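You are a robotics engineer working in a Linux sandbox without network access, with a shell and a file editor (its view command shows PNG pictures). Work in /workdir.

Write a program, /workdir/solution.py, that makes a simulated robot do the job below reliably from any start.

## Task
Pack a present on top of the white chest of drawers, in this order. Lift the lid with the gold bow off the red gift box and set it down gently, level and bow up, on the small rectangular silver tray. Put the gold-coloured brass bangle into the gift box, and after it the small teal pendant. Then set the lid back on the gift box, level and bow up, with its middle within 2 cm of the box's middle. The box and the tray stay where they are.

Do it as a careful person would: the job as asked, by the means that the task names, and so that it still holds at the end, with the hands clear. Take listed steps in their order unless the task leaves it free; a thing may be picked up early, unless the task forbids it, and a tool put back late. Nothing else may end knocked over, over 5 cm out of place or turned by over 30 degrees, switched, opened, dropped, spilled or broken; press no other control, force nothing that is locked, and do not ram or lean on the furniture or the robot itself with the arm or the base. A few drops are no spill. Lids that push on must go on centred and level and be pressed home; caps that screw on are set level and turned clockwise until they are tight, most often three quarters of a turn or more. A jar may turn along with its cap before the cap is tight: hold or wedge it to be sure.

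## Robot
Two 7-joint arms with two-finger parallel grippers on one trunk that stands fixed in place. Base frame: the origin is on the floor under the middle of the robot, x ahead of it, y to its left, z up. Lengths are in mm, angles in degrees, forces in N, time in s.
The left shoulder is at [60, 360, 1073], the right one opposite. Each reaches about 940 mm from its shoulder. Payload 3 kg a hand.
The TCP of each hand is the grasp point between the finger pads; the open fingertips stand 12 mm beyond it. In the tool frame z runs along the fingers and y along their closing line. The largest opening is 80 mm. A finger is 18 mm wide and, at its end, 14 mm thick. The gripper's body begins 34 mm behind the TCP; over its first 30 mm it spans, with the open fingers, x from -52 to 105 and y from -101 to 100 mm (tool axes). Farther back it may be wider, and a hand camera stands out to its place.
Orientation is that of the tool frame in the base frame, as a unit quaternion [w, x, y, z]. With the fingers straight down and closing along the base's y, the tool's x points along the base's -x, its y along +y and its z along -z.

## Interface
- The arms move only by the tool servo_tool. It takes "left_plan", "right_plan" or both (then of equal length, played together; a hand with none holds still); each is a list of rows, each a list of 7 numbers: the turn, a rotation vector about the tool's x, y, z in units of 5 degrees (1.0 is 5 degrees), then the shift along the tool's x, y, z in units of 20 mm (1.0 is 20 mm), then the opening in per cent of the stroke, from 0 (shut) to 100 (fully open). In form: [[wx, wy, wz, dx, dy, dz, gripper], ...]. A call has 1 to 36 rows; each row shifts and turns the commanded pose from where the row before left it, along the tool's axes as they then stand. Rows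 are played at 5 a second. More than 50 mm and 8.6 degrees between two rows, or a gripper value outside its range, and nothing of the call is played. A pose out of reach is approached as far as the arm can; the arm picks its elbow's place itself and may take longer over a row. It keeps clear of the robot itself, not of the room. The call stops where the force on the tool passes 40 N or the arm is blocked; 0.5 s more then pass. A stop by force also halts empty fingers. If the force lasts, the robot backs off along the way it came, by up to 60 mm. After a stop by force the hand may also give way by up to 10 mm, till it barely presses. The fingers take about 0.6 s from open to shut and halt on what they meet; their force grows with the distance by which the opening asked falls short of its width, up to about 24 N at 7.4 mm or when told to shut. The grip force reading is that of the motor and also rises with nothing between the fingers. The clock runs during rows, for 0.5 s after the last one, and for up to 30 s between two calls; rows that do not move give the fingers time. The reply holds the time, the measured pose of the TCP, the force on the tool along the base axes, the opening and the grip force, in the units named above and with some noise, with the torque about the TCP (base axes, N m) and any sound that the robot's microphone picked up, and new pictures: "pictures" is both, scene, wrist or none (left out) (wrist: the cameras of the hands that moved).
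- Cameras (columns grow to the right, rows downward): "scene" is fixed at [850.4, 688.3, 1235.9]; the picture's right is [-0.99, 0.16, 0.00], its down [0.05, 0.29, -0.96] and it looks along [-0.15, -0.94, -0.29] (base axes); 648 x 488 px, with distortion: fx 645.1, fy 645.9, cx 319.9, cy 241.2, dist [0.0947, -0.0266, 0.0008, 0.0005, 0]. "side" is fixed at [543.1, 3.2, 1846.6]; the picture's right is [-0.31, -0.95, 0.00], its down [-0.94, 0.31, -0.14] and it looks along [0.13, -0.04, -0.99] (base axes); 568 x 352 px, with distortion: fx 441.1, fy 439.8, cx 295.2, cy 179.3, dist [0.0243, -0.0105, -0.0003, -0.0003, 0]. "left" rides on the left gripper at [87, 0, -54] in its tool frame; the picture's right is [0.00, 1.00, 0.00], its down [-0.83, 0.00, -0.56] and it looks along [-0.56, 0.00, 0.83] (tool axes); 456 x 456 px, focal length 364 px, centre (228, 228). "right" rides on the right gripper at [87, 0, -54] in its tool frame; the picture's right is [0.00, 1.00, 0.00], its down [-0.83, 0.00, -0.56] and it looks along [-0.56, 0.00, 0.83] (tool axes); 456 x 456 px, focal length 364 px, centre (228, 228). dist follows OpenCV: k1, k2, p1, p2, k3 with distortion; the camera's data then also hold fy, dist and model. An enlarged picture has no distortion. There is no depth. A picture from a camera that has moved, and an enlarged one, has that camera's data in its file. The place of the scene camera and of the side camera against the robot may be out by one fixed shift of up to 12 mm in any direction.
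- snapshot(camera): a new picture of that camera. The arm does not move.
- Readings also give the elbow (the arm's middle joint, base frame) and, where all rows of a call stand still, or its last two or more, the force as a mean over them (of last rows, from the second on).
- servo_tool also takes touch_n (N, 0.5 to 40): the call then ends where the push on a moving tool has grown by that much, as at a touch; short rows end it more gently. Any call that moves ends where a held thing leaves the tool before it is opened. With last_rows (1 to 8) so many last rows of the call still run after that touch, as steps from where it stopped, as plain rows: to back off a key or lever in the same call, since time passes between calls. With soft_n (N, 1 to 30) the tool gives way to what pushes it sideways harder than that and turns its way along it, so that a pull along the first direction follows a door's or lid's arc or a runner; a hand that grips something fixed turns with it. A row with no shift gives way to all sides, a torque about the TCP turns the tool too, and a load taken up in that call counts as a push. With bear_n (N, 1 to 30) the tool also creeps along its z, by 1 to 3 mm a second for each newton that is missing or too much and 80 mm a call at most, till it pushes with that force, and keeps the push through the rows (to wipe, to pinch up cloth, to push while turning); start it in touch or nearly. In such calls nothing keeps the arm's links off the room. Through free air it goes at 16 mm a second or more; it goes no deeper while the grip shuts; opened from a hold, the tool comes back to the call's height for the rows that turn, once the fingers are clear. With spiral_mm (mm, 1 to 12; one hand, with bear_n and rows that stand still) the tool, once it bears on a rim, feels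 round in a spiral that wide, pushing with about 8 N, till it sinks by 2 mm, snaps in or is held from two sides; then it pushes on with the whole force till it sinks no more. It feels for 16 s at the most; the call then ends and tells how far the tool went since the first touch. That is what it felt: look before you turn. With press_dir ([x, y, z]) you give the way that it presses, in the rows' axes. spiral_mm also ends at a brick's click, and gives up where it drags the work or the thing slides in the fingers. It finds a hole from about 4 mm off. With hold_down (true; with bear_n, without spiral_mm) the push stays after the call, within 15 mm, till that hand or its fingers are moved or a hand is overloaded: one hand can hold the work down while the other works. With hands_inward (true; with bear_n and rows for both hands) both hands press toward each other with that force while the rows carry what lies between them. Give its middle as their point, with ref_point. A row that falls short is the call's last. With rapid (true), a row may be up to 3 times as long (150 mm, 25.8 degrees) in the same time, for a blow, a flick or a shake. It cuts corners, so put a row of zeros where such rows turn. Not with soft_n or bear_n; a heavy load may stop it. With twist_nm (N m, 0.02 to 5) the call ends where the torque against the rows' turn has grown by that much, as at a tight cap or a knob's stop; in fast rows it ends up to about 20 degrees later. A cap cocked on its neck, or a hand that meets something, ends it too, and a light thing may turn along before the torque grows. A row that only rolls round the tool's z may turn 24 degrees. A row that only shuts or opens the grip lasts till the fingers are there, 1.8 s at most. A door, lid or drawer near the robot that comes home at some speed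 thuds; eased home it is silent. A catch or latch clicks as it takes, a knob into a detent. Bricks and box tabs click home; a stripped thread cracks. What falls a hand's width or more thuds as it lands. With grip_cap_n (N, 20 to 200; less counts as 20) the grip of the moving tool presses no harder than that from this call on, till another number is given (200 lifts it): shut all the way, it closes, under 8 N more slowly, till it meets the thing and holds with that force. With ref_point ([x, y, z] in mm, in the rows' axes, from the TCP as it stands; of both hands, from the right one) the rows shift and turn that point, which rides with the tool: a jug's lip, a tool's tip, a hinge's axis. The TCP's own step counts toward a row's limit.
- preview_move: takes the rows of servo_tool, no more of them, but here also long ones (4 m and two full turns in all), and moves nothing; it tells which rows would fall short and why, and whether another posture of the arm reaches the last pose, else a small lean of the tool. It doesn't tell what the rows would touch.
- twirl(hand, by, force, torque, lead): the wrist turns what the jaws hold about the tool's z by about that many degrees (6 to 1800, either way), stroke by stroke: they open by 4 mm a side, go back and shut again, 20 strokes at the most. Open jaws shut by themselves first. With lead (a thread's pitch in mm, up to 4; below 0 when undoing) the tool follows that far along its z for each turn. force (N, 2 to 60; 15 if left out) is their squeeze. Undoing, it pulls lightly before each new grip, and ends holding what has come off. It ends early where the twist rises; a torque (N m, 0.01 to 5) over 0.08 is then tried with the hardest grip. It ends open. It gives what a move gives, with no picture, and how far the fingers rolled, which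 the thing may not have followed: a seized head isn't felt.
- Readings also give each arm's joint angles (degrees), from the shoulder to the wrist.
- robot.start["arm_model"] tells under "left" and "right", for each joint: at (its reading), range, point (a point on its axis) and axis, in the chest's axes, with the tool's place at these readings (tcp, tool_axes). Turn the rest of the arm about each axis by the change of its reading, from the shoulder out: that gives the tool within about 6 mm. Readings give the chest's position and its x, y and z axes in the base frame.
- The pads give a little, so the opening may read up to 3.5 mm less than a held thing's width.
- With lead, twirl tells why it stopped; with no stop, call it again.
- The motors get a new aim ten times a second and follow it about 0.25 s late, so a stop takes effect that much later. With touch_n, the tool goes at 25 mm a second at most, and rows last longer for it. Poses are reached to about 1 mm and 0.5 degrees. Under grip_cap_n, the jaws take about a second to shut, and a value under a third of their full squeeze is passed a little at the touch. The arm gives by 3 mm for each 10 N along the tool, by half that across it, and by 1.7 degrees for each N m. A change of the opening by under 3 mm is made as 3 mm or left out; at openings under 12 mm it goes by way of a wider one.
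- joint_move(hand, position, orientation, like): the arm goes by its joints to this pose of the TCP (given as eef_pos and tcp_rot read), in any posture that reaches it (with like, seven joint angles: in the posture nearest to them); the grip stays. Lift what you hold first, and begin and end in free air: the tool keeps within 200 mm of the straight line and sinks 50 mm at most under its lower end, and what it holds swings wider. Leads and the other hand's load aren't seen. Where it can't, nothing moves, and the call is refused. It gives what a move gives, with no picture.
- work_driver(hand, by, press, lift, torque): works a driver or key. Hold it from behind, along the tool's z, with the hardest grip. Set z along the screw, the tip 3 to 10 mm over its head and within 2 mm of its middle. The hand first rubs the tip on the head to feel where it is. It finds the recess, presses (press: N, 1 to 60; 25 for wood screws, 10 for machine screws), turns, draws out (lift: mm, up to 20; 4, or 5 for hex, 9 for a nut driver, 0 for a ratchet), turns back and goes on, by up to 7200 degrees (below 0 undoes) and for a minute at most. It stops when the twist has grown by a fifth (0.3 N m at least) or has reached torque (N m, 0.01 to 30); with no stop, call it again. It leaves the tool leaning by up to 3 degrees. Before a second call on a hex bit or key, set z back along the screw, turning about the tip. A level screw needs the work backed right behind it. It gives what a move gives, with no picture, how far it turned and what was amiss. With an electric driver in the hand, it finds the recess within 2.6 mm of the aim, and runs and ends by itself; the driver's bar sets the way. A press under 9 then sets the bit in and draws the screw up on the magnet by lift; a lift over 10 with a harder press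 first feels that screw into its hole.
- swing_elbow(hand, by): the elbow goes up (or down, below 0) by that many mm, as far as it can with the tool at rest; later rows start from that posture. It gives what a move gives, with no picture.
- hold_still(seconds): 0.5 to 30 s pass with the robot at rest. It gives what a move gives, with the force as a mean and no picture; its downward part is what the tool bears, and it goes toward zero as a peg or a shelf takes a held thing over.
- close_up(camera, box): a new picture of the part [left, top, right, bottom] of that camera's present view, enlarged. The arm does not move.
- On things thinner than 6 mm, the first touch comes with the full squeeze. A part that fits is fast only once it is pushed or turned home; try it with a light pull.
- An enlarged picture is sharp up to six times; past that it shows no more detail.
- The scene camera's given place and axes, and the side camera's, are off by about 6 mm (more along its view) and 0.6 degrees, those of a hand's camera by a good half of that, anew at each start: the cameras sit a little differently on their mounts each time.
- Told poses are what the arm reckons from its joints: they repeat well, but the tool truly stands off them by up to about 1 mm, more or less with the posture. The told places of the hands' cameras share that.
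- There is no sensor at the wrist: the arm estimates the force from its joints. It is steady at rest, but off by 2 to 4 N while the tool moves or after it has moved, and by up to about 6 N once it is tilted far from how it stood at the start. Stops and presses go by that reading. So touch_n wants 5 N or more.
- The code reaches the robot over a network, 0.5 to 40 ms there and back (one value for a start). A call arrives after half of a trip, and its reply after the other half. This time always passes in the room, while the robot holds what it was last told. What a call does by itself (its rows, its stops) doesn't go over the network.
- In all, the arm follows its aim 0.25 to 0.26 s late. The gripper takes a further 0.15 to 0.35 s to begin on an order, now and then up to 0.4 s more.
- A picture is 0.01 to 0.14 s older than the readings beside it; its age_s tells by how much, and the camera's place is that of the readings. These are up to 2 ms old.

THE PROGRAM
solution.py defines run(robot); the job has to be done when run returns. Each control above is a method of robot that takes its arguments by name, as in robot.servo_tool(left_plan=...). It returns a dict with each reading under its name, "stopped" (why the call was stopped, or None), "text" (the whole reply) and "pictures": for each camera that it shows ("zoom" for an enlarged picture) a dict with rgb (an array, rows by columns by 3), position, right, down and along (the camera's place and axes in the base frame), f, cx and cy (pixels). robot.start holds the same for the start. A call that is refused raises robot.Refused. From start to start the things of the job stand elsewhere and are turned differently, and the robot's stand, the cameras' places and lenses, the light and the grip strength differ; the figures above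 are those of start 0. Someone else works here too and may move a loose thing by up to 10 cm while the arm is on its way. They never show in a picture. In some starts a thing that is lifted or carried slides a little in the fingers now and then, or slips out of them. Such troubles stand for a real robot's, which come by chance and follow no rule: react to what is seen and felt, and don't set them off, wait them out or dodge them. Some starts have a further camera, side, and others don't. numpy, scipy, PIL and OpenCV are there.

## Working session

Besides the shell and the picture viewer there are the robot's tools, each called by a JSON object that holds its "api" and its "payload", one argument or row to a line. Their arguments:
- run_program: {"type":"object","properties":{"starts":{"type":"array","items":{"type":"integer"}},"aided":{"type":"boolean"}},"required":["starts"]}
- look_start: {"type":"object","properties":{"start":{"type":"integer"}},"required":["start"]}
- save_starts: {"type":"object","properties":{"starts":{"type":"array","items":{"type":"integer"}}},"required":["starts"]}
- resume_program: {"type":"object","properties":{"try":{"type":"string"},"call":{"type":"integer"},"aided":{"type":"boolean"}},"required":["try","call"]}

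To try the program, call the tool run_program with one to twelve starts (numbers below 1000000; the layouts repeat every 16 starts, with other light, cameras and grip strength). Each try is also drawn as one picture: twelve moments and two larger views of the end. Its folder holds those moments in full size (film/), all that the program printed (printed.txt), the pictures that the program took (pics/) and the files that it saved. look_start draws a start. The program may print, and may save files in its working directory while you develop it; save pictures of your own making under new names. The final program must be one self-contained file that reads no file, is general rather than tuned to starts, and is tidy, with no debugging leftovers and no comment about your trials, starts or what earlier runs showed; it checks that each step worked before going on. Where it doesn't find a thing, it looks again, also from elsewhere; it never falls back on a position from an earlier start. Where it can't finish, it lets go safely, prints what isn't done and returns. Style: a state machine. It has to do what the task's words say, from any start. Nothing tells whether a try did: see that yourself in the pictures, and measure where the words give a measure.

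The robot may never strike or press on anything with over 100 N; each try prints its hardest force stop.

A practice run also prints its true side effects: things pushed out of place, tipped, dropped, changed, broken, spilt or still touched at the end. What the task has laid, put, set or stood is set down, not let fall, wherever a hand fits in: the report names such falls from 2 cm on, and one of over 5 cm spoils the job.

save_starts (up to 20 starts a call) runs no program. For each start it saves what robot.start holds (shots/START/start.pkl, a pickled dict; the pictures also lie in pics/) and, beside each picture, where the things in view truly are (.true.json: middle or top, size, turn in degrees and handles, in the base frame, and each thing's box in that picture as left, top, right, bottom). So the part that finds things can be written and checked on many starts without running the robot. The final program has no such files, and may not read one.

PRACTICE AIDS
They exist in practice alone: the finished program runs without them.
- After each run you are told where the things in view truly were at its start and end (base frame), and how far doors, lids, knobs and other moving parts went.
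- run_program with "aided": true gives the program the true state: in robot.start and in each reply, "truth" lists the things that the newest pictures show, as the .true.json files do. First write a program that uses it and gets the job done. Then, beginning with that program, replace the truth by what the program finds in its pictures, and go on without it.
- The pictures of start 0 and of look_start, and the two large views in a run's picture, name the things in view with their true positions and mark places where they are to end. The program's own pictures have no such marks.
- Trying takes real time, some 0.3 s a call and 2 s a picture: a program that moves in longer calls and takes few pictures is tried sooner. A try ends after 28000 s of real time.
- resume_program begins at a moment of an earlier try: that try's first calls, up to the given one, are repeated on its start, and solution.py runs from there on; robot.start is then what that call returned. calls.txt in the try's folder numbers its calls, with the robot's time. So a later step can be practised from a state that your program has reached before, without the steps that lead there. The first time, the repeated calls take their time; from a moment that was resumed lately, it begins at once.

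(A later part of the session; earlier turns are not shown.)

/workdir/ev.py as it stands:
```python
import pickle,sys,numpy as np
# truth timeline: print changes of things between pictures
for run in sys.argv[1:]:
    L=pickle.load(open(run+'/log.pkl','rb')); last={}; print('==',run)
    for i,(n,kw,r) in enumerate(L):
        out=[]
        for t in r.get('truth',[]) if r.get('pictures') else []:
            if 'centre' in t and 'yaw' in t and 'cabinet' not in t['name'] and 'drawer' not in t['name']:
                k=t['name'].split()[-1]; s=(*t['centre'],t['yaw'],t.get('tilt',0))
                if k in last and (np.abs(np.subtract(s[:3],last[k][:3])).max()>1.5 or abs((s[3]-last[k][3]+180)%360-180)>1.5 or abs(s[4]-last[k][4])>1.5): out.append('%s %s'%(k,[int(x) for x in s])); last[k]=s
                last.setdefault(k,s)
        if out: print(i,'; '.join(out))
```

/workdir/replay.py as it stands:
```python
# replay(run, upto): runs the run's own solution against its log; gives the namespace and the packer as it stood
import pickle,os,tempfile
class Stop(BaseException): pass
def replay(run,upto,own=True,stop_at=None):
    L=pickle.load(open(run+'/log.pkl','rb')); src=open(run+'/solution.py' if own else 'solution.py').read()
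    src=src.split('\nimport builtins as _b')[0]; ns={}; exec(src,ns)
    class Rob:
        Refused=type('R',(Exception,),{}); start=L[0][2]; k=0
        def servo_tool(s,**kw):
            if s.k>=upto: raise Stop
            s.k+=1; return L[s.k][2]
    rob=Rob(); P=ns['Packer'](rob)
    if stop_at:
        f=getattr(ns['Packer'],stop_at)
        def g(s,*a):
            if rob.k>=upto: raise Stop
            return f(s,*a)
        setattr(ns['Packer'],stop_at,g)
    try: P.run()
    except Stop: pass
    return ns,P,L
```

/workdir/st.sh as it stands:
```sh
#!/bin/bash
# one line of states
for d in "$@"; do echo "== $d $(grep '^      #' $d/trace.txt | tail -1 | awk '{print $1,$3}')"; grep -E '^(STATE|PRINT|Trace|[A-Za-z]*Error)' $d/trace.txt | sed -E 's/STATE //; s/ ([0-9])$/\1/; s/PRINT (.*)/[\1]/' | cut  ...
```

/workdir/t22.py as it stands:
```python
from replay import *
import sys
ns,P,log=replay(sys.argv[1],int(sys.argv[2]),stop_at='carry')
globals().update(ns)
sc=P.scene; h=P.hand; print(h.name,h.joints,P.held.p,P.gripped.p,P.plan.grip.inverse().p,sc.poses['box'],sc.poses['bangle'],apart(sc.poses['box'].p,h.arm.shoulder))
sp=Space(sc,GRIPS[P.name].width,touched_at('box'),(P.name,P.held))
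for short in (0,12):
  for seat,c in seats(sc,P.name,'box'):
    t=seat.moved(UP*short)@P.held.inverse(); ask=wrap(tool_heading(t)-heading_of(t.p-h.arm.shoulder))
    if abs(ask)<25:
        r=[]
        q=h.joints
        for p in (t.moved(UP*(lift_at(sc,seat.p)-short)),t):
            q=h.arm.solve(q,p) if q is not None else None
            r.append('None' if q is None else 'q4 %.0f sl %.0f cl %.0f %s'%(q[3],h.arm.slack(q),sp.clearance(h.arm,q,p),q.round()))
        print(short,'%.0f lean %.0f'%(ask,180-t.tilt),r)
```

{"api": "run_program", "payload": {
  "starts": [97,98,99,100,101,102,103,104,105,106,107,108],
  "aided": true
}}

```text
start 97: the program ran to its end; ended at 246 s after 137 calls; force stops 0; side effects: none; picture: runs/021_start97/film.png
truly, at the start (base frame, mm): box lid middle [907.0, -75.0, 892.0], turned -180.0 degrees; silver tray top [644.0, 74.0, 864.0], turned -37.0 degrees; brass bangle middle [984.0, -263.0, 868.0], turned 80.0 degrees; gift box middle [907.0, -75.0, 876.0], turned -180.0 degrees; teal resin pendant middle [620.0, -223.0, 863.0], turned 163.0 degrees; kitchen scale tare button middle [634.0, 225.0, 879.0], slid to -0.0 (shut 0.0, open 2.0); kitchen scale middle [720.0, 280.0, 869.0], turned -90.0 degrees; bottom left small parts cabinet drawer middle [965.0, 96.0, 1160.0], slid to 0.0 (shut 0.0, open 125.0); middle left small parts cabinet drawer middle [965.0, 96.0, 1257.0], slid to 0.0 (shut 0.0, open 125.0); silver display tray middle [644.0, 74.0, 864.0], turned -37.0 degrees; bottom second small parts cabinet drawer middle [965.0, -1.0, 1160.0], slid to 0.0 (shut 0.0, open 125.0); middle second small parts cabinet drawer middle [965.0, -1.0, 1257.0], slid to 0.0 (shut 0.0, open 125.0);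 top second small parts cabinet drawer middle [965.0, -1.0, 1354.0], slid to 0.0 (shut 0.0, open 125.0)
truly, at the end (base frame, mm): box lid middle [908.0, -78.0, 892.0], turned 177.0 degrees; silver tray top [644.0, 74.0, 864.0], turned -37.0 degrees; brass bangle middle [907.0, -76.0, 872.0], turned 69.0 degrees; gift box middle [907.0, -78.0, 876.0], turned 176.0 degrees; teal resin pendant middle [903.0, -79.0, 867.0], turned 130.0 degrees; kitchen scale tare button middle [634.0, 225.0, 879.0], slid to -0.0 (shut 0.0, open 2.0); kitchen scale middle [720.0, 280.0, 869.0], turned -90.0 degrees; rubber stamp middle [779.0, -300.0, 899.0], turned -90.0 degrees; ink pad middle [829.0, -420.0, 868.0], turned -90.0 degrees; pencil middle [933.0, -424.0, 949.0], turned -29.0 degrees; pen middle [936.0, -455.0, 935.0], turned 29.0 degrees
truly, parts that move: kitchen scale tare button slides from 0 (shut) to 2 (open) mm: -0 at the start, -0 to -0 on the way, -0 at the end; bottom left small parts cabinet drawer slides from 0 (shut) to 125 (open) mm: 0 at the start, 0 to 0 on the way, 0 at the end; middle left small parts cabinet drawer slides from 0 (shut) to 125 (open) mm: 0 at the start, 0 to 0 on the way, 0 at the end; bottom second small parts cabinet drawer slides from 0 (shut) to 125 (open) mm: 0 at the start, 0 to 0 on the way, 0 at the end; middle second small parts cabinet drawer slides from 0 (shut) to 125 (open) mm: 0 at the start, 0 to 0 on the way, 0 at the end; top second small parts cabinet drawer slides from 0 (shut) to 125 (open) mm: 0 at the start, 0 to 0 on the way, 0 at the end; bottom right small parts cabinet drawer slides from 0 (shut) to 125 (open) mm: 0 at the start, 0 to 0 on the way, 0 at the end; middle right small parts cabinet drawer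 slides from 0 (shut) to 125 (open) mm: 0 at the start, 0 to 0 on the way, 0 at the end
The present is packed.

start 98: the program ran to its end; ended at 848 s after 367 calls; force stops 0; side effects: none; picture: runs/021_start98/film.png
truly, at the start (base frame, mm): box lid middle [836.0, -25.0, 892.0], turned 180.0 degrees; silver tray top [683.0, 119.0, 864.0], turned -23.0 degrees; brass bangle middle [811.0, -250.0, 868.0], turned 14.0 degrees; gift box middle [836.0, -25.0, 876.0], turned 180.0 degrees; teal resin pendant middle [653.0, -174.0, 863.0], turned -12.0 degrees; bottom left small parts cabinet drawer middle [915.0, 145.0, 1160.0], slid to 0.0 (shut 0.0, open 125.0); middle left small parts cabinet drawer middle [915.0, 145.0, 1257.0], slid to 0.0 (shut 0.0, open 125.0); bottom second small parts cabinet drawer middle [915.0, 48.0, 1160.0], slid to 0.0 (shut 0.0, open 125.0); middle second small parts cabinet drawer middle [915.0, 48.0, 1257.0], slid to 0.0 (shut 0.0, open 125.0); silver display tray middle [683.0, 119.0, 864.0], turned -23.0 degrees; bottom third small parts cabinet drawer middle [915.0, -49.0, 1160.0], slid to 0.0 (shut 0.0, open 125.0); middle third small parts cabinet drawer middle [915.0, -49.0, 1257.0], slid to 0.0 (shut 0.0, open 125.0); kitchen scale tare button middle [584.0, 275.0, 879.0], slid to -0.0 (shut 0.0, open 2.0); rubber stamp middle [707.0, -250.0, 899.0], turned -90.0 degrees; ink pad middle [757.0, -370.0, 868.0], turned -90.0 degrees; kitchen scale middle [670.0, 330.0, 869.0], turned -90.0 degrees
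truly, at the end (base frame, mm): box lid middle [911.0, -55.0, 892.0], turned -180.0 degrees; silver tray top [683.0, 119.0, 864.0], turned -23.0 degrees; brass bangle middle [912.0, -52.0, 872.0], turned 148.0 degrees; gift box middle [911.0, -56.0, 876.0], turned -180.0 degrees; teal resin pendant middle [914.0, -51.0, 867.0], turned -37.0 degrees; kitchen scale middle [670.0, 330.0, 869.0], turned -90.0 degrees; kitchen scale tare button middle [584.0, 275.0, 879.0], slid to -0.0 (shut 0.0, open 2.0); ink pad middle [757.0, -370.0, 868.0], turned -90.0 degrees; rubber stamp middle [707.0, -250.0, 899.0], turned -90.0 degrees; pencil middle [883.0, -374.0, 949.0], turned -29.0 degrees; pen middle [886.0, -405.0, 935.0], turned 29.0 degrees; pen middle [909.0, -418.0, 935.0], turned 91.0 degrees; marker pen middle [913.0, -373.0, 931.0], turned 17.0 degrees; pencil middle [938.0, -406.0, 949.0], turned 150.0 degrees; pen pot middle [910.0, -390.0, 909.0], turned -90.0 degrees; pen middle [935.0, -376.0, 935.0], turned -152.0 degrees
truly, parts that move: bottom left small parts cabinet drawer slides from 0 (shut) to 125 (open) mm: 0 at the start, 0 to 0 on the way, 0 at the end; middle left small parts cabinet drawer slides from 0 (shut) to 125 (open) mm: 0 at the start, 0 to 0 on the way, 0 at the end; bottom second small parts cabinet drawer slides from 0 (shut) to 125 (open) mm: 0 at the start, 0 to 0 on the way, 0 at the end; middle second small parts cabinet drawer slides from 0 (shut) to 125 (open) mm: 0 at the start, 0 to 0 on the way, 0 at the end; bottom third small parts cabinet drawer slides from 0 (shut) to 125 (open) mm: 0 at the start, 0 to 0 on the way, 0 at the end; middle third small parts cabinet drawer slides from 0 (shut) to 125 (open) mm: 0 at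 the start, 0 to 0 on the way, 0 at the end; kitchen scale tare button slides from 0 (shut) to 2 (open) mm: -0 at the start, -0 to -0 on the way, -0 at the end; bottom right small parts cabinet drawer slides from 0 (shut) to 125 (open) mm: 0 at the start, 0 to 0 on the way, 0 at the end
The present is packed.

start 99: the program ran to its end; ended at 198 s after 120 calls; force stops 0; side effects: none; picture: runs/021_start99/film.png
truly, at the start (base frame, mm): box lid middle [799.0, -73.0, 892.0], turned -180.0 degrees; silver tray top [749.0, 65.0, 864.0], turned -170.0 degrees; brass bangle middle [834.0, -181.0, 868.0], turned -166.0 degrees; gift box middle [799.0, -73.0, 876.0], turned -180.0 degrees; teal resin pendant middle [668.0, -106.0, 863.0], turned -39.0 degrees; rubber stamp middle [670.0, -298.0, 899.0], turned -90.0 degrees; kitchen scale tare button middle [634.0, 175.0, 879.0], slid to -0.0 (shut 0.0, open 2.0); ink pad middle [720.0, -418.0, 868.0], turned -90.0 degrees; kitchen scale middle [720.0, 230.0, 869.0], turned -90.0 degrees; silver display tray middle [749.0, 65.0, 864.0], turned -170.0 degrees; bottom right small parts cabinet drawer middle [965.0, -246.0, 1160.0], slid to 0.0 (shut 0.0, open 125.0); bottom third small parts cabinet drawer middle [965.0, -148.0, 1160.0], slid to 0.0 (shut 0.0, open 125.0); middle right small parts cabinet drawer middle [965.0, -246.0, 1257.0], slid to 0.0 (shut 0.0, open 125.0); pencil middle [933.0, -474.0, 949.0], turned -29.0 degrees
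truly, at the end (base frame, mm): box lid middle [799.0, -71.0, 892.0], turned -175.0 degrees; silver tray top [749.0, 65.0, 864.0], turned -170.0 degrees; brass bangle middle [799.0, -72.0, 872.0], turned 170.0 degrees; gift box middle [799.0, -71.0, 876.0], turned -175.0 degrees; teal resin pendant middle [801.0, -70.0, 867.0], turned -76.0 degrees; ink pad middle [720.0, -418.0, 868.0], turned -90.0 degrees; rubber stamp middle [670.0, -298.0, 899.0], turned -90.0 degrees; kitchen scale middle [720.0, 230.0, 869.0], turned -90.0 degrees; kitchen scale tare button middle [634.0, 175.0, 879.0], slid to -0.0 (shut 0.0, open 2.0); pencil middle [933.0, -474.0, 949.0], turned -29.0 degrees; pen middle [936.0, -505.0, 935.0], turned 29.0 degrees
truly, parts that move: kitchen scale tare button slides from 0 (shut) to 2 (open) mm: -0 at the start, -0 to -0 on the way, -0 at the end; bottom right small parts cabinet drawer slides from 0 (shut) to 125 (open) mm: 0 at the start, 0 to 0 on the way, 0 at the end; bottom third small parts cabinet drawer slides from 0 (shut) to 125 (open) mm: 0 at the start, 0 to 0 on the way, 0 at the end; middle right small parts cabinet drawer slides from 0 (shut) to 125 (open) mm: 0 at the start, 0 to 0 on the way, 0 at the end; middle third small parts cabinet drawer slides from 0 (shut) to 125 (open) mm: 0 at the start, 0 to 0 on the way, 0 at the end; top right small parts cabinet drawer slides from 0 (shut) to 125 (open) mm: 0 at the start, 0 to 0 on the way, 0 at the end; top third small parts cabinet drawer slides from 0 (shut) to 125 (open) mm: 0 at the start, 0 to 0 on the way, 0 at the end; middle left small parts cabinet drawer slides from 0 (shut) to 125 (open) mm: 0 at the start, 0 to 0 on the way, 0 at the end
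The present is packed.

start 100: the program ran to its end; ended at 210 s after 126 calls; force stops 0; side effects: none; picture: runs/021_start100/film.png
truly, at the start (base frame, mm): box lid middle [799.0, 13.0, 892.0], turned 180.0 degrees; silver tray top [669.0, 15.0, 864.0], turned 172.0 degrees; brass bangle middle [770.0, -165.0, 868.0], turned 148.0 degrees; gift box middle [799.0, 13.0, 876.0], turned 180.0 degrees; teal resin pendant middle [687.0, 123.0, 863.0], turned 5.0 degrees; kitchen scale tare button middle [634.0, 275.0, 879.0], slid to -0.0 (shut 0.0, open 2.0); rubber stamp middle [670.0, -212.0, 899.0], turned -90.0 degrees; kitchen scale middle [720.0, 330.0, 869.0], turned -90.0 degrees; ink pad middle [720.0, -332.0, 868.0], turned -90.0 degrees; silver display tray middle [669.0, 15.0, 864.0], turned 172.0 degrees
truly, at the end (base frame, mm): box lid middle [799.0, 12.0, 892.0], turned -178.0 degrees; silver tray top [669.0, 15.0, 864.0], turned 172.0 degrees; brass bangle middle [799.0, 14.0, 872.0], turned 175.0 degrees; gift box middle [799.0, 11.0, 876.0], turned -179.0 degrees; teal resin pendant middle [793.0, 13.0, 867.0], turned 85.0 degrees; kitchen scale tare button middle [634.0, 275.0, 879.0], slid to -0.0 (shut 0.0, open 2.0); ink pad middle [720.0, -332.0, 868.0], turned -90.0 degrees; kitchen scale middle [720.0, 330.0, 869.0], turned -90.0 degrees; rubber stamp middle [670.0, -212.0, 899.0], turned -90.0 degrees
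truly, parts that move: kitchen scale tare button slides from 0 (shut) to 2 (open) mm: -0 at the start, -0 to -0 on the way, -0 at the end; bottom left small parts cabinet drawer slides from 0 (shut) to 125 (open) mm: 0 at the start, 0 to 0 on the way, 0 at the end; middle left small parts cabinet drawer slides from 0 (shut) to 125 (open) mm: 0 at the start, 0 to 0 on the way, 0 at the end; bottom right small parts cabinet drawer slides from 0 (shut) to 125 (open) mm: 0 at the start, 0 to 0 on the way, 0 at the end; middle right small parts cabinet drawer slides from 0 (shut) to 125 (open) mm: 0 at the start, 0 to 0 on the way, 0 at the end; middle second small parts cabinet drawer slides from 0 (shut) to 125 (open) mm: 0 at the start, 0 to 0 on the way, 0 at the end; bottom second small parts cabinet drawer slides from 0 (shut) to 125 (open) mm: 0 at the start, 0 to 0 on the way, 0 at the end; top second small parts cabinet drawer slides from 0 (shut) to 125 (open) mm: 0 at the start, 0 to 0 on the way, 0 at the end
The present is packed.

start 101: the program ran to its end; ended at 289 s after 158 calls; force stops 0; side effects: none; picture: runs/021_start101/film.png
truly, at the start (base frame, mm): box lid middle [849.0, 10.0, 892.0], turned 180.0 degrees; silver tray top [704.0, 122.0, 864.0], turned 171.0 degrees; brass bangle middle [653.0, -27.0, 868.0], turned -62.0 degrees; gift box middle [849.0, 10.0, 876.0], turned 180.0 degrees; teal resin pendant middle [733.0, -119.0, 863.0], turned -165.0 degrees; rubber stamp middle [720.0, -215.0, 899.0], turned -90.0 degrees; kitchen scale tare button middle [684.0, 275.0, 879.0], slid to -0.0 (shut 0.0, open 2.0); ink pad middle [770.0, -335.0, 868.0], turned -90.0 degrees; kitchen scale middle [770.0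, 330.0, 869.0], turned -90.0 degrees; silver display tray middle [704.0, 122.0, 864.0], turned 171.0 degrees; bottom right small parts cabinet drawer middle [1015.0, -146.0, 1160.0], slid to 0.0 (shut 0.0, open 125.0); pencil middle [983.0, -374.0, 949.0], turned -29.0 degrees; middle right small parts cabinet drawer middle [1015.0, -146.0, 1257.0], slid to 0.0 (shut 0.0, open 125.0)
truly, at the end (base frame, mm): box lid middle [908.0, -30.0, 892.0], turned 180.0 degrees; silver tray top [704.0, 122.0, 864.0], turned 171.0 degrees; brass bangle middle [908.0, -26.0, 872.0], turned -37.0 degrees; gift box middle [908.0, -30.0, 876.0], turned 180.0 degrees; teal resin pendant middle [910.0, -29.0, 867.0], turned -119.0 degrees; kitchen scale tare button middle [684.0, 275.0, 879.0], slid to -0.0 (shut 0.0, open 2.0); ink pad middle [770.0, -335.0, 868.0], turned -90.0 degrees; kitchen scale middle [770.0, 330.0, 869.0], turned -90.0 degrees; rubber stamp middle [720.0, -215.0, 899.0], turned -90.0 degrees
truly, parts that move: kitchen scale tare button slides from 0 (shut) to 2 (open) mm: -0 at the start, -0 to -0 on the way, -0 at the end; bottom right small parts cabinet drawer slides from 0 (shut) to 125 (open) mm: 0 at the start, 0 to 0 on the way, 0 at the end; middle right small parts cabinet drawer slides from 0 (shut) to 125 (open) mm: 0 at the start, 0 to 0 on the way, 0 at the end; middle left small parts cabinet drawer slides from 0 (shut) to 125 (open) mm: 0 at the start, 0 to 0 on the way, 0 at the end; bottom left small parts cabinet drawer slides from 0 (shut) to 125 (open) mm: 0 at the start, 0 to 0 on the way, 0 at the end; middle second small parts cabinet drawer slides from 0 (shut) to 125 (open) mm: 0 at the start, 0 to 0 on the way, 0 at the end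; bottom second small parts cabinet drawer slides from 0 (shut) to 125 (open) mm: 0 at the start, 0 to 0 on the way, 0 at the end; middle third small parts cabinet drawer slides from 0 (shut) to 125 (open) mm: 0 at the start, 0 to 0 on the way, 0 at the end
The present is packed.

start 102: the program ran to its end; ended at 260 s after 153 calls; force stops 0; side effects: none; picture: runs/021_start102/film.png
truly, at the start (base frame, mm): box lid middle [807.0, -25.0, 892.0], turned 180.0 degrees; silver tray top [889.0, 117.0, 864.0], turned 100.0 degrees; brass bangle middle [937.0, -270.0, 868.0], turned -102.0 degrees; gift box middle [807.0, -25.0, 876.0], turned 180.0 degrees; teal resin pendant middle [630.0, 21.0, 863.0], turned 42.0 degrees; kitchen scale tare button middle [584.0, 275.0, 879.0], slid to -0.0 (shut 0.0, open 2.0); rubber stamp middle [679.0, -250.0, 899.0], turned -90.0 degrees; kitchen scale middle [670.0, 330.0, 869.0], turned -90.0 degrees; ink pad middle [729.0, -370.0, 868.0], turned -90.0 degrees; bottom left small parts cabinet drawer middle [915.0, 145.0, 1160.0], slid to 0.0 (shut 0.0, open 125.0); bottom second small parts cabinet drawer middle [915.0, 48.0, 1160.0], slid to 0.0 (shut 0.0, open 125.0); middle left small parts cabinet drawer middle [915.0, 145.0, 1257.0], slid to 0.0 (shut 0.0, open 125.0); middle second small parts cabinet drawer middle [915.0, 48.0, 1257.0], slid to 0.0 (shut 0.0, open 125.0)
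truly, at the end (base frame, mm): box lid middle [807.0, -29.0, 892.0], turned -178.0 degrees; silver tray top [889.0, 117.0, 864.0], turned 100.0 degrees; brass bangle middle [809.0, -27.0, 872.0], turned -77.0 degrees; gift box middle [807.0, -28.0, 876.0], turned -178.0 degrees; teal resin pendant middle [802.0, -25.0, 867.0], turned 68.0 degrees; kitchen scale middle [670.0, 330.0, 869.0], turned -90.0 degrees; kitchen scale tare button middle [584.0, 275.0, 879.0], slid to -0.0 (shut 0.0, open 2.0); ink pad middle [729.0, -370.0, 868.0], turned -90.0 degrees; rubber stamp middle [679.0, -250.0, 899.0], turned -90.0 degrees; pencil middle [883.0, -374.0, 949.0], turned -29.0 degrees; pen middle [886.0, -405.0, 935.0], turned 29.0 degrees; pen middle [909.0, -418.0, 935.0], turned 91.0 degrees; marker pen middle [913.0, -373.0, 931.0], turned 17.0 degrees; pencil middle [938.0, -406.0, 949.0], turned 150.0 degrees; pen pot middle [910.0, -390.0, 909.0], turned -90.0 degrees; pen middle [935.0, -376.0, 935.0], turned -152.0 degrees
truly, parts that move: kitchen scale tare button slides from 0 (shut) to 2 (open) mm: -0 at the start, -0 to -0 on the way, -0 at the end; bottom left small parts cabinet drawer slides from 0 (shut) to 125 (open) mm: 0 at the start, 0 to 0 on the way, 0 at the end; bottom second small parts cabinet drawer slides from 0 (shut) to 125 (open) mm: 0 at the start, 0 to 0 on the way, 0 at the end; middle left small parts cabinet drawer slides from 0 (shut) to 125 (open) mm: 0 at the start, 0 to 0 on the way, 0 at the end; middle second small parts cabinet drawer slides from 0 (shut) to 125 (open) mm: 0 at the start, 0 to 0 on the way, 0 at the end; bottom right small parts cabinet drawer slides from 0 (shut) to 125 (open) mm: 0 at the start, 0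 to 0 on the way, 0 at the end; middle right small parts cabinet drawer slides from 0 (shut) to 125 (open) mm: 0 at the start, 0 to 0 on the way, 0 at the end; top right small parts cabinet drawer slides from 0 (shut) to 125 (open) mm: 0 at the start, 0 to 0 on the way, 0 at the end
Setback: no clear way
The present is packed.

start 103: the program ran to its end; ended at 199 s after 123 calls; force stops 0; side effects: none; picture: runs/021_start103/film.png
truly, at the start (base frame, mm): box lid middle [853.0, -125.0, 892.0], turned 180.0 degrees; silver tray top [675.0, -78.0, 864.0], turned -5.0 degrees; brass bangle middle [856.0, -277.0, 868.0], turned 55.0 degrees; gift box middle [853.0, -125.0, 876.0], turned 180.0 degrees; teal resin pendant middle [633.0, -179.0, 863.0], turned -166.0 degrees; kitchen scale tare button middle [634.0, 175.0, 879.0], slid to -0.0 (shut 0.0, open 2.0); kitchen scale middle [720.0, 230.0, 869.0], turned -90.0 degrees; bottom left small parts cabinet drawer middle [965.0, 45.0, 1160.0], slid to 0.0 (shut 0.0, open 125.0); middle left small parts cabinet drawer middle [965.0, 45.0, 1257.0], slid to 0.0 (shut 0.0, open 125.0); rubber stamp middle [724.0, -350.0, 899.0], turned -90.0 degrees; silver display tray middle [675.0, -78.0, 864.0], turned -5.0 degrees; bottom second small parts cabinet drawer middle [965.0, -52.0, 1160.0], slid to 0.0 (shut 0.0, open 125.0); middle second small parts cabinet drawer middle [965.0, -52.0, 1257.0], slid to 0.0 (shut 0.0, open 125.0); top left small parts cabinet drawer middle [965.0, 45.0, 1354.0], slid to 0.0 (shut 0.0, open 125.0); top second small parts cabinet drawer middle [965.0, -52.0, 1354.0], slid to 0.0 (shut 0.0, open 125.0); ink pad middle [774.0, -470.0, 868.0], turned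 -90.0 degrees
truly, at the end (base frame, mm): box lid middle [853.0, -125.0, 892.0], turned -179.0 degrees; silver tray top [675.0, -78.0, 864.0], turned -5.0 degrees; brass bangle middle [853.0, -125.0, 872.0], turned 65.0 degrees; teal resin pendant middle [858.0, -126.0, 867.0], turned -100.0 degrees; rubber stamp middle [724.0, -350.0, 899.0], turned -90.0 degrees; ink pad middle [774.0, -470.0, 868.0], turned -90.0 degrees; kitchen scale middle [720.0, 230.0, 869.0], turned -90.0 degrees; kitchen scale tare button middle [634.0, 175.0, 879.0], slid to -0.0 (shut 0.0, open 2.0)
truly, parts that move: kitchen scale tare button slides from 0 (shut) to 2 (open) mm: -0 at the start, -0 to -0 on the way, -0 at the end; bottom left small parts cabinet drawer slides from 0 (shut) to 125 (open) mm: 0 at the start, 0 to 0 on the way, 0 at the end; middle left small parts cabinet drawer slides from 0 (shut) to 125 (open) mm: 0 at the start, 0 to 0 on the way, 0 at the end; bottom second small parts cabinet drawer slides from 0 (shut) to 125 (open) mm: 0 at the start, 0 to 0 on the way, 0 at the end; middle second small parts cabinet drawer slides from 0 (shut) to 125 (open) mm: 0 at the start, 0 to 0 on the way, 0 at the end; top left small parts cabinet drawer slides from 0 (shut) to 125 (open) mm: 0 at the start, 0 to 0 on the way, 0 at the end; top second small parts cabinet drawer slides from 0 (shut) to 125 (open) mm: 0 at the start, 0 to 0 on the way, 0 at the end; bottom right small parts cabinet drawer slides from 0 (shut) to 125 (open) mm: 0 at the start, 0 to 0 on the way, 0 at the end
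The present is packed.

start 104: the program ran to its end; ended at 208 s after 125 calls; force stops 0; side effects: none; picture: runs/021_start104/film.png
truly, at the start (base frame, mm): box lid middle [906.0, -75.0, 892.0], turned 180.0 degrees; silver tray top [773.0, 36.0, 864.0], turned 113.0 degrees; brass bangle middle [699.0, -156.0, 868.0], turned -147.0 degrees; gift box middle [906.0, -75.0, 876.0], turned 180.0 degrees; teal resin pendant middle [595.0, -45.0, 863.0], turned 125.0 degrees; kitchen scale tare button middle [634.0, 225.0, 879.0], slid to -0.0 (shut 0.0, open 2.0); bottom left small parts cabinet drawer middle [965.0, 95.0, 1160.0], slid to 0.0 (shut 0.0, open 125.0); kitchen scale middle [720.0, 280.0, 869.0], turned -90.0 degrees; middle left small parts cabinet drawer middle [965.0, 95.0, 1257.0], slid to 0.0 (shut 0.0, open 125.0); bottom second small parts cabinet drawer middle [965.0, -2.0, 1160.0], slid to 0.0 (shut 0.0, open 125.0); brass key ring middle [966.0, -2.0, 1230.0], turned 180.0 degrees; silver display tray middle [773.0, 36.0, 864.0], turned 113.0 degrees; top left small parts cabinet drawer middle [965.0, 95.0, 1354.0], slid to 0.0 (shut 0.0, open 125.0); middle second small parts cabinet drawer middle [965.0, -2.0, 1257.0], slid to 0.0 (shut 0.0, open 125.0); top second small parts cabinet drawer middle [965.0, -2.0, 1354.0], slid to 0.0 (shut 0.0, open 125.0); bottom third small parts cabinet drawer middle [965.0, -99.0, 1160.0], slid to 0.0 (shut 0.0, open 125.0)
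truly, at the end (base frame, mm): box lid middle [906.0, -78.0, 892.0], turned -180.0 degrees; silver tray top [773.0, 36.0, 864.0], turned 113.0 degrees; brass bangle middle [910.0, -78.0, 872.0], turned -141.0 degrees; gift box middle [906.0, -78.0, 876.0], turned 180.0 degrees; teal resin pendant middle [907.0, -80.0, 867.0], turned 132.0 degrees; kitchen scale tare button middle [634.0, 225.0, 879.0], slid to -0.0 (shut 0.0, open 2.0); kitchen scale middle [720.0, 280.0, 869.0], turned -90.0 degrees; rubber stamp middle [777.0, -300.0, 899.0], turned -90.0 degrees; ink pad middle [827.0, -420.0, 868.0], turned -90.0 degrees; pencil middle [933.0, -424.0, 949.0], turned -29.0 degrees; pen middle [936.0, -455.0, 935.0], turned 29.0 degrees
truly, parts that move: kitchen scale tare button slides from 0 (shut) to 2 (open) mm: -0 at the start, -0 to -0 on the way, -0 at the end; bottom left small parts cabinet drawer slides from 0 (shut) to 125 (open) mm: 0 at the start, 0 to 0 on the way, 0 at the end; middle left small parts cabinet drawer slides from 0 (shut) to 125 (open) mm: 0 at the start, 0 to 0 on the way, 0 at the end; bottom second small parts cabinet drawer slides from 0 (shut) to 125 (open) mm: 0 at the start, 0 to 0 on the way, 0 at the end; top left small parts cabinet drawer slides from 0 (shut) to 125 (open) mm: 0 at the start, 0 to 0 on the way, 0 at the end; middle second small parts cabinet drawer slides from 0 (shut) to 125 (open) mm: 0 at the start, 0 to 0 on the way, 0 at the end; top second small parts cabinet drawer slides from 0 (shut) to 125 (open) mm: 0 at the start, 0 to 0 on the way, 0 at the end; bottom third small parts cabinet drawer slides from 0 (shut) to 125 (open) mm: 0 at the start, 0 to 0 on the way, 0 at the end
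The present is packed.

start 105: the program ran to its end; ended at 222 s after 133 calls; force stops 0; side effects: none; picture: runs/021_start105/film.png
truly, at the start (base frame, mm): box lid middle [749.0, 31.0, 892.0], turned 180.0 degrees; silver tray top [664.0, 163.0, 864.0], turned 8.0 degrees; brass bangle middle [931.0, -103.0, 868.0], turned -39.0 degrees; gift box middle [749.0, 31.0, 876.0], turned 180.0 degrees; teal resin pendant middle [616.0, 40.0, 863.0], turned 103.0 degrees; rubber stamp middle [620.0, -194.0, 899.0], turned -90.0 degrees; bottom right small parts cabinet drawer middle [915.0, -146.0, 1160.0], slid to 0.0 (shut 0.0, open 125.0); middle right small parts cabinet drawer middle [915.0, -146.0, 1257.0], slid to 0.0 (shut 0.0, open 125.0); kitchen scale tare button middle [584.0, 275.0, 879.0], slid to -0.0 (shut 0.0, open 2.0); bottom third small parts cabinet drawer middle [915.0, -49.0, 1160.0], slid to 0.0 (shut 0.0, open 125.0); middle third small parts cabinet drawer middle [915.0, -49.0, 1257.0], slid to 0.0 (shut 0.0, open 125.0); ink pad middle [670.0, -314.0, 868.0], turned -90.0 degrees; top right small parts cabinet drawer middle [915.0, -146.0, 1354.0], slid to 0.0 (shut 0.0, open 125.0); silver display tray middle [664.0, 163.0, 864.0], turned 8.0 degrees; kitchen scale middle [670.0, 330.0, 869.0], turned -90.0 degrees; bottom second small parts cabinet drawer middle [915.0, 48.0, 1160.0], slid to 0.0 (shut 0.0, open 125.0)
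truly, at the end (base frame, mm): box lid middle [752.0, 29.0, 892.0], turned -178.0 degrees; silver tray top [664.0, 163.0, 864.0], turned 8.0 degrees; brass bangle middle [755.0, 29.0, 872.0], turned -26.0 degrees; gift box middle [752.0, 29.0, 876.0], turned -178.0 degrees; teal resin pendant middle [752.0, 28.0, 867.0], turned 101.0 degrees; kitchen scale middle [670.0, 330.0, 869.0], turned -90.0 degrees; kitchen scale tare button middle [584.0, 275.0, 879.0], slid to -0.0 (shut 0.0, open 2.0); ink pad middle [670.0, -314.0, 868.0], turned -90.0 degrees; rubber stamp middle [620.0, -194.0, 899.0], turned -90.0 degrees; pencil middle [883.0, -374.0, 949.0], turned -29.0 degrees; pen middle [886.0, -405.0, 935.0], turned 29.0 degrees; pen middle [909.0, -418.0, 935.0], turned 91.0 degrees; silver display tray middle [664.0, 163.0, 864.0], turned 8.0 degrees; marker pen middle [913.0, -373.0, 931.0], turned 17.0 degrees; pencil middle [938.0, -406.0, 949.0], turned 150.0 degrees; pen pot middle [910.0, -390.0, 909.0], turned -90.0 degrees
truly, parts that move: bottom right small parts cabinet drawer slides from 0 (shut) to 125 (open) mm: 0 at the start, 0 to 0 on the way, 0 at the end; middle right small parts cabinet drawer slides from 0 (shut) to 125 (open) mm: 0 at the start, 0 to 0 on the way, 0 at the end; kitchen scale tare button slides from 0 (shut) to 2 (open) mm: -0 at the start, -0 to -0 on the way, -0 at the end; bottom third small parts cabinet drawer slides from 0 (shut) to 125 (open) mm: 0 at the start, 0 to 0 on the way, 0 at the end; middle third small parts cabinet drawer slides from 0 (shut) to 125 (open) mm: 0 at the start, 0 to 0 on the way, 0 at the end; top right small parts cabinet drawer slides from 0 (shut) to 125 (open) mm: 0 at the start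, 0 to 0 on the way, 0 at the end; bottom second small parts cabinet drawer slides from 0 (shut) to 125 (open) mm: 0 at the start, 0 to 0 on the way, 0 at the end; top third small parts cabinet drawer slides from 0 (shut) to 125 (open) mm: 0 at the start, 0 to 0 on the way, 0 at the end
The present is packed.

start 106: the program ran to its end; ended at 206 s after 123 calls; force stops 0; side effects: none; picture: runs/021_start106/film.png
truly, at the start (base frame, mm): box lid middle [868.0, -75.0, 892.0], turned 180.0 degrees; silver tray top [798.0, 132.0, 864.0], turned 179.0 degrees; brass bangle middle [634.0, -285.0, 868.0], turned 151.0 degrees; gift box middle [868.0, -75.0, 876.0], turned 180.0 degrees; teal resin pendant middle [694.0, 39.0, 863.0], turned 146.0 degrees; kitchen scale tare button middle [634.0, 225.0, 879.0], slid to -0.0 (shut 0.0, open 2.0); rubber stamp middle [739.0, -300.0, 899.0], turned -90.0 degrees; kitchen scale middle [720.0, 280.0, 869.0], turned -90.0 degrees; ink pad middle [789.0, -420.0, 868.0], turned -90.0 degrees; bottom right small parts cabinet drawer middle [965.0, -196.0, 1160.0], slid to 0.0 (shut 0.0, open 125.0); middle right small parts cabinet drawer middle [965.0, -196.0, 1257.0], slid to 0.0 (shut 0.0, open 125.0); silver display tray middle [798.0, 132.0, 864.0], turned 179.0 degrees; pencil middle [933.0, -424.0, 949.0], turned -29.0 degrees; bottom third small parts cabinet drawer middle [965.0, -99.0, 1160.0], slid to 0.0 (shut 0.0, open 125.0); top right small parts cabinet drawer middle [965.0, -196.0, 1354.0], slid to 0.0 (shut 0.0, open 125.0); middle third small parts cabinet drawer middle [965.0, -99.0, 1257.0], slid to 0.0 (shut 0.0, open 125.0)
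truly, at the end (base frame, mm): box lid middle [868.0, -76.0, 892.0], turned -178.0 degrees; silver tray top [798.0, 132.0, 864.0], turned 179.0 degrees; brass bangle middle [868.0, -74.0, 872.0], turned 159.0 degrees; gift box middle [868.0, -76.0, 876.0], turned -179.0 degrees; teal resin pendant middle [864.0, -77.0, 867.0], turned 128.0 degrees; rubber stamp middle [739.0, -300.0, 899.0], turned -90.0 degrees; ink pad middle [789.0, -420.0, 868.0], turned -90.0 degrees; kitchen scale tare button middle [634.0, 225.0, 879.0], slid to -0.0 (shut 0.0, open 2.0); kitchen scale middle [720.0, 280.0, 869.0], turned -90.0 degrees; pencil middle [933.0, -424.0, 949.0], turned -29.0 degrees; pen middle [936.0, -455.0, 935.0], turned 29.0 degrees
truly, parts that move: kitchen scale tare button slides from 0 (shut) to 2 (open) mm: -0 at the start, -0 to -0 on the way, -0 at the end; bottom right small parts cabinet drawer slides from 0 (shut) to 125 (open) mm: 0 at the start, 0 to 0 on the way, 0 at the end; middle right small parts cabinet drawer slides from 0 (shut) to 125 (open) mm: 0 at the start, 0 to 0 on the way, 0 at the end; bottom third small parts cabinet drawer slides from 0 (shut) to 125 (open) mm: 0 at the start, 0 to 0 on the way, 0 at the end; top right small parts cabinet drawer slides from 0 (shut) to 125 (open) mm: 0 at the start, 0 to 0 on the way, 0 at the end; middle third small parts cabinet drawer slides from 0 (shut) to 125 (open) mm: 0 at the start, 0 to 0 on the way, 0 at the end; middle left small parts cabinet drawer slides from 0 (shut) to 125 (open) mm: 0 at the start, 0 to 0 on the way, 0 at the end; bottom left small parts cabinet drawer slides from 0 (shut) to 125 (open) mm: 0 at the start, 0 to 0 on the way, 0 at the end
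The present is packed.

start 107: the program ran to its end; ended at 250 s after 156 calls; force stops 0; side effects: none; picture: runs/021_start107/film.png
truly, at the start (base frame, mm): box lid middle [799.0, -23.0, 892.0], turned 180.0 degrees; silver tray top [873.0, 98.0, 864.0], turned -171.0 degrees; brass bangle middle [890.0, -223.0, 868.0], turned 72.0 degrees; gift box middle [799.0, -23.0, 876.0], turned 180.0 degrees; teal resin pendant middle [662.0, 37.0, 863.0], turned 101.0 degrees; kitchen scale tare button middle [634.0, 225.0, 879.0], slid to -0.0 (shut 0.0, open 2.0); rubber stamp middle [670.0, -248.0, 899.0], turned -90.0 degrees; kitchen scale middle [720.0, 280.0, 869.0], turned -90.0 degrees; ink pad middle [720.0, -368.0, 868.0], turned -90.0 degrees; bottom right small parts cabinet drawer middle [965.0, -196.0, 1160.0], slid to 0.0 (shut 0.0, open 125.0); bottom third small parts cabinet drawer middle [965.0, -99.0, 1160.0], slid to 0.0 (shut 0.0, open 125.0)
truly, at the end (base frame, mm): box lid middle [793.0, -100.0, 892.0], turned -179.0 degrees; silver tray top [873.0, 98.0, 864.0], turned -171.0 degrees; brass bangle middle [790.0, -98.0, 872.0], turned 68.0 degrees; gift box middle [793.0, -100.0, 876.0], turned -179.0 degrees; teal resin pendant middle [785.0, -100.0, 867.0], turned 98.0 degrees; ink pad middle [720.0, -368.0, 868.0], turned -90.0 degrees; rubber stamp middle [670.0, -248.0, 899.0], turned -90.0 degrees; kitchen scale tare button middle [634.0, 225.0, 879.0], slid to -0.0 (shut 0.0, open 2.0); kitchen scale middle [720.0, 280.0, 869.0], turned -90.0 degrees; pencil middle [933.0, -424.0, 949.0], turned -29.0 degrees; pen middle [936.0, -455.0, 935.0], turned 29.0 degrees
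truly, parts that move: kitchen scale tare button slides from 0 (shut) to 2 (open) mm: -0 at the start, -0 to -0 on the way, -0 at the end; bottom right small parts cabinet drawer slides from 0 (shut) to 125 (open) mm: 0 at the start, 0 to 0 on the way, 0 at the end; bottom third small parts cabinet drawer slides from 0 (shut) to 125 (open) mm: 0 at the start, 0 to 0 on the way, 0 at the end; bottom left small parts cabinet drawer slides from 0 (shut) to 125 (open) mm: 0 at the start, 0 to 0 on the way, 0 at the end; middle left small parts cabinet drawer slides from 0 (shut) to 125 (open) mm: 0 at the start, 0 to 0 on the way, 0 at the end; middle right small parts cabinet drawer slides from 0 (shut) to 125 (open) mm: 0 at the start, 0 to 0 on the way, 0 at the end; top right small parts cabinet drawer slides from 0 (shut) to 125 (open) mm: 0 at the start, 0 to 0 on the way, 0 at the end; middle third small parts cabinet drawer slides from 0 (shut) to 125 (open) mm: 0 at the start, 0 to 0 on the way, 0 at the end
Setback: stopped in row 4 (right hand): the held thing left the tool; the commanded pose is now the measured one
Lost the pendant
The present is packed.

start 108: the program ran to its end; ended at 210 s after 133 calls; force stops 0; side effects: none; picture: runs/021_start108/film.png
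truly, at the start (base frame, mm): box lid middle [820.0, -25.0, 892.0], turned 180.0 degrees; silver tray top [730.0, 165.0, 864.0], turned 177.0 degrees; brass bangle middle [588.0, -105.0, 868.0], turned -130.0 degrees; gift box middle [820.0, -25.0, 876.0], turned 180.0 degrees; teal resin pendant middle [940.0, -170.0, 863.0], turned 34.0 degrees; rubber stamp middle [691.0, -250.0, 899.0], turned -90.0 degrees; kitchen scale tare button middle [584.0, 275.0, 879.0], slid to -0.0 (shut 0.0, open 2.0); ink pad middle [741.0, -370.0, 868.0], turned -90.0 degrees; silver hook clasp middle [877.0, 152.0, 1230.0], turned -100.0 degrees; silver hook clasp middle [905.0, 139.0, 1230.0], turned -30.0 degrees; silver display tray middle [730.0, 165.0, 864.0], turned 177.0 degrees; kitchen scale middle [670.0, 330.0, 869.0], turned -90.0 degrees; bottom left small parts cabinet drawer middle [915.0, 145.0, 1160.0], slid to 0.0 (shut 0.0, open 125.0); bottom right small parts cabinet drawer middle [915.0, -146.0, 1160.0], slid to 0.0 (shut 0.0, open 125.0); middle left small parts cabinet drawer middle [915.0, 145.0, 1257.0], slid to 0.0 (shut 0.0, open 125.0); bottom second small parts cabinet drawer middle [915.0, 48.0, 1160.0], slid to 0.0 (shut 0.0, open 125.0)
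truly, at the end (base frame, mm): box lid middle [823.0, -24.0, 892.0], turned -180.0 degrees; silver tray top [730.0, 165.0, 864.0], turned 177.0 degrees; brass bangle middle [823.0, -23.0, 872.0], turned -131.0 degrees; gift box middle [823.0, -25.0, 876.0], turned -180.0 degrees; teal resin pendant middle [819.0, -20.0, 867.0], turned 51.0 degrees; kitchen scale middle [670.0, 330.0, 869.0], turned -90.0 degrees; kitchen scale tare button middle [584.0, 275.0, 879.0], slid to -0.0 (shut 0.0, open 2.0); ink pad middle [741.0, -370.0, 868.0], turned -90.0 degrees; rubber stamp middle [691.0, -250.0, 899.0], turned -90.0 degrees; pencil middle [883.0, -374.0, 949.0], turned -29.0 degrees; pen middle [886.0, -405.0, 935.0], turned 29.0 degrees; pen middle [909.0, -418.0, 935.0], turned 91.0 degrees; marker pen middle [913.0, -373.0, 931.0], turned 17.0 degrees; pencil middle [938.0, -406.0, 949.0], turned 150.0 degrees; pen pot middle [910.0, -390.0, 909.0], turned -90.0 degrees; pen middle [935.0, -376.0, 935.0], turned -152.0 degrees
truly, parts that move: kitchen scale tare button slides from 0 (shut) to 2 (open) mm: -0 at the start, -0 to -0 on the way, -0 at the end; bottom left small parts cabinet drawer slides from 0 (shut) to 125 (open) mm: 0 at the start, 0 to 0 on the way, 0 at the end; bottom right small parts cabinet drawer slides from 0 (shut) to 125 (open) mm: 0 at the start, 0 to 0 on the way, 0 at the end; middle left small parts cabinet drawer slides from 0 (shut) to 125 (open) mm: 0 at the start, 0 to 0 on the way, 0 at the end; bottom second small parts cabinet drawer slides from 0 (shut) to 125 (open) mm: 0 at the start, 0 to 0 on the way, 0 at the end; top left small parts cabinet drawer slides from 0 (shut) to 125 (open) mm: 0 at the start, 0 to 0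 on the way, 0 at the end; middle right small parts cabinet drawer slides from 0 (shut) to 125 (open) mm: 0 at the start, 0 to 0 on the way, 0 at the end; middle second small parts cabinet drawer slides from 0 (shut) to 125 (open) mm: 0 at the start, 0 to 0 on the way, 0 at the end
Setback: the lid stopped short of its seat
The present is packed.
```

```bash
cd /workdir && sed -i "s/and 'drawer' not in t\['name'\]:/and not any(w in t['name'] for w in ('drawer','pen ','pencil','card','marker')) and t['name']!='pen':/" ev.py && ./st.sh runs/021_start{97,98,101,102,105,107,108}; python3 ev.py runs/021_start98 | cut -c1-120
```

```text
== runs/021_start97 #137 t=246
survey0 OK0 choose0 approach1 draw_nearer1 OK1 OK2 OK3 choose3 finish3 [The present is packed.] 
== runs/021_start98 #367 t=848
survey0 OK0 choose0 approach1 grasp1 carry1 set_aside1 survey1 choose1 approach1 grasp1 carry1 set_aside1 survey1 choose1 approach1 grasp1 carry1 set_aside1 survey1 choose1 approach1 choose1 approach1 draw_nearer1 choose1 approach1 grasp1 carry1 set_aside1 survey1 choose1 approach1 grasp1 carry1 set_aside1 survey1 choose1 approach1 grasp1 carry1 set_aside1 survey1 OK1 OK2 OK3 choose3 finish3 [The present is packed.] 
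== runs/021_start101 #158 t=289
survey0 OK0 choose0 approach1 grasp1 carry1 set_aside1 survey1 OK1 OK2 OK3 choose3 finish3 [The present is packed.] 
== runs/021_start102 #153 t=260
survey0 OK0 choose0 approach1 [Setback: no clear way] recover1 search1 choose1 approach1 draw_nearer1 OK1 OK2 OK3 choose3 finish3 [The present is packed.] 
== runs/021_start105 #133 t=222
survey0 OK0 choose0 approach1 draw_nearer1 OK1 OK2 OK3 choose3 finish3 [The present is packed.] 
== runs/021_start107 #156 t=250
survey0 OK0 choose0 approach1 grasp1 carry1 carry1 set_down1 check1 choose1 approach2 grasp2 carry2 [Setback: stopped in row 4 (right hand): the held thing left the tool; the commanded pose is now the measured  recover2 [Lost the pendant] search2 OK2 OK3 choose3 finish3 [The present is packed.] 
== runs/021_start108 #133 t=210
survey0 OK0 OK1 OK2 choose2 approach3 grasp3 carry3 set_down3 [Setback: the lid stopped short of its seat] recover3 carry3 set_down3 check3 choose3 finish3 [The present is packed.] 
== runs/021_start98
34 lid [836, -26, 934, 180, 0]
36 lid [608, 65, 934, -149, 0]
39 lid [688, 119, 916, -149, 0]
46 lid [687, 119, 895, -150, 0]
58 bangle [810, -249, 887, 14, 0]
61 bangle [755, -35, 919, 51, 0]; box [912, -53, 876, -180, 0]
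72 bangle [641, -13, 868, 72, 0]
97 bangle [642, -12, 888, 73, 0]
109 bangle [641, -12, 868, 93, 0]
134 bangle [641, -12, 888, 92, 0]
145 bangle [641, -13, 868, 93, 0]
181 bangle [587, -26, 868, 91, 0]
189 bangle [586, -26, 889, 90, 0]
200 bangle [642, -12, 868, 88, 0]
225 bangle [642, -13, 888, 87, 0]
237 bangle [640, -15, 868, 104, 0]
262 bangle [639, -14, 888, 105, 1]
273 bangle [641, -12, 868, 129, 0]
298 bangle [641, -12, 888, 129, 1]
301 bangle [834, -62, 915, 144, 8]
303 bangle [911, -53, 916, 144, 7]
309 bangle [912, -54, 872, 147, 0]
322 pendant [653, -175, 883, -12, 0]
326 pendant [856, -60, 909, -37, 0]
328 pendant [914, -52, 909, -37, 0]
336 box [912, -56, 876, -180, 0]; pendant [914, -51, 867, -37, 0]
348 lid [687, 121, 914, -147, 0]
351 lid [802, -59, 920, -180, 0]
354 lid [912, -55, 934, -180, 0]
361 lid [911, -55, 892, -180, 0]; bangle [912, -52, 872, 148, 0]
```

```bash
cd /workdir && grep -n "plan \|still_held\|locate box\|STATE set_aside" runs/021_start98/trace.txt | sed -n 4,48p | cut -c1-125;  for c in 97 225; do grep "#$c " runs/021_start98/trace.txt | cut -c1-110; done; sed -i 's/t=seat.moved/t=seat.moved/' t22.py; OMP_NUM_THREADS=1 python3 t22.py runs/021_start98 97
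```

```text
66:    still_held True held [-24.2   0.7  44.6]   nfit 2 [689.0, 120.3, 889.8] yaw 31.2 tilt 0.4 0.99 0.55 | [689.0, 120.3, 8
78:    plan bangle right score 17 lean 25 head -30
98:    still_held True held [-8.4 -0.1 19.6]   nfit 2 [811.5, -250.1, 878.0] yaw 0.9 tilt 0.2 0.93 0.46 | [811.5, -250.1, 878
104:    still_held True held [-8.4 -0.1 19.7]   nfit 2 [756.6, -35.3, 909.5] yaw 38.7 tilt 0.6 0.92 0.46 | [756.6, -35.3, 909
105:    locate box -> None   nfit 26 [821.4, -65.9, 860.0] yaw 90.5 tilt 0.0 0.16 0.57 | [821.4, -64.1, 860.0] yaw 90.5 tilt 
106:STATE set_aside 1
138:    locate box -> [915.4, -51.4, 860.0] yaw 0.2 tilt 0.0   nfit 62 [829.7, -56.6, 860.0] yaw 76.5 tilt 0.0 0.06 1.00 | [8
143:    plan bangle right score -17 lean 47 head -15
144:    plan bangle None
145:    plan bangle None
146:    plan bangle None
147:    plan bangle None
148:    plan bangle None
149:    plan bangle None
150:    plan bangle right score -17 lean 47 head -15
151:    plan bangle right score -17 lean 46 head -23
152:    plan bangle right score -17 lean 47 head -15
153:    plan bangle right score -17 lean 47 head -15
154:    plan bangle right score -17 lean 46 head -23
155:    plan bangle right score -17 lean 46 head -23
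156:    plan bangle right score -17 lean 47 head -15
157:    plan bangle right score -17 lean 46 head -23
158:    plan bangle right score -17 lean 47 head -15
159:    plan bangle right score -17 lean 47 head -15
160:    plan bangle right score -17 lean 46 head -23
161:    plan bangle right score -17 lean 46 head -23
162:    plan bangle right score -17 lean 47 head -15
163:    plan bangle right score -17 lean 47 head -15
164:    plan bangle right score -17 lean 47 head -15
165:    plan bangle right score -17 lean 47 head -15
166:    plan bangle right score -17 lean 46 head -23
167:    plan bangle right score -17 lean 46 head -23
168:    plan bangle None
169:    plan bangle None
170:    plan bangle None
171:    plan bangle None
172:    plan bangle None
173:    plan bangle None
174:    plan bangle None
175:    plan bangle None
176:    plan bangle None
177:    plan bangle None
178:    plan bangle None
179:    plan bangle None
199:    still_held True held [-11.9  -0.7  15. ]   nfit 2 [643.9, -12.2, 880.6] yaw 60.4 tilt 4.7 0.80 0.34 | [644.0, -12.2, 
      #97 r t=194 n=1 [641.8, -12.3, 899.7] op 34.5 F[0, -1, 0] q[-98, -43, 127, 116, -27, 12, -94] PIC 
      #225 r t=546 n=1 [642.0, -12.6, 899.6] op 34.0 F[2, 0, -1] q[-89, -54, 120, 120, -1, 0, -113] PIC 
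right [-97.9 -43.1 127.3 115.8 -26.6  11.5 -93.6] [-11.9298288   -0.70743289  15.02727493] [-12.62258475   0.61776141  15.49989595] [-1.28177670e+01  2.76867699e-15  1.56461941e+01] [915.4, -51.4, 860.0] yaw 0.2 tilt 0.0 [643.4, -13.2, 860.0] yaw 59.8 tilt 0.0 909.6628051460337
0 -21 lean 40 ['None', 'None']
0 -13 lean 40 ['q4 43 sl -8 cl -1 [-152.  -71.  164.   43.   -0.   29. -160.]', 'q4 37 sl -8 cl 6 [-153.  -77.  164.   37.   -0.   28. -159.]']
0 -6 lean 40 ['q4 45 sl -7 cl -2 [-152.  -70.  163.   45.   12.   27. -176.]', 'q4 40 sl -7 cl 7 [-152.  -76.  163.   40.   12.   25. -175.]']
0 2 lean 40 ['None', 'None']
0 9 lean 40 ['None', 'None']
0 17 lean 40 ['None', 'None']
0 24 lean 40 ['None', 'None']
12 -21 lean 40 ['None', 'None']
12 -13 lean 40 ['q4 43 sl -8 cl -1 [-152.  -71.  164.   43.   -0.   29. -160.]', 'q4 39 sl -8 cl 17 [-153.  -75.  164.   39.   -0.   28. -159.]']
12 -6 lean 40 ['q4 45 sl -7 cl -2 [-152.  -70.  163.   45.   12.   27. -176.]', 'q4 42 sl -7 cl 17 [-152.  -74.  163.   42.   12.   25. -175.]']
12 2 lean 40 ['None', 'None']
12 9 lean 40 ['None', 'None']
12 17 lean 40 ['None', 'None']
12 24 lean 40 ['None', 'None']
```

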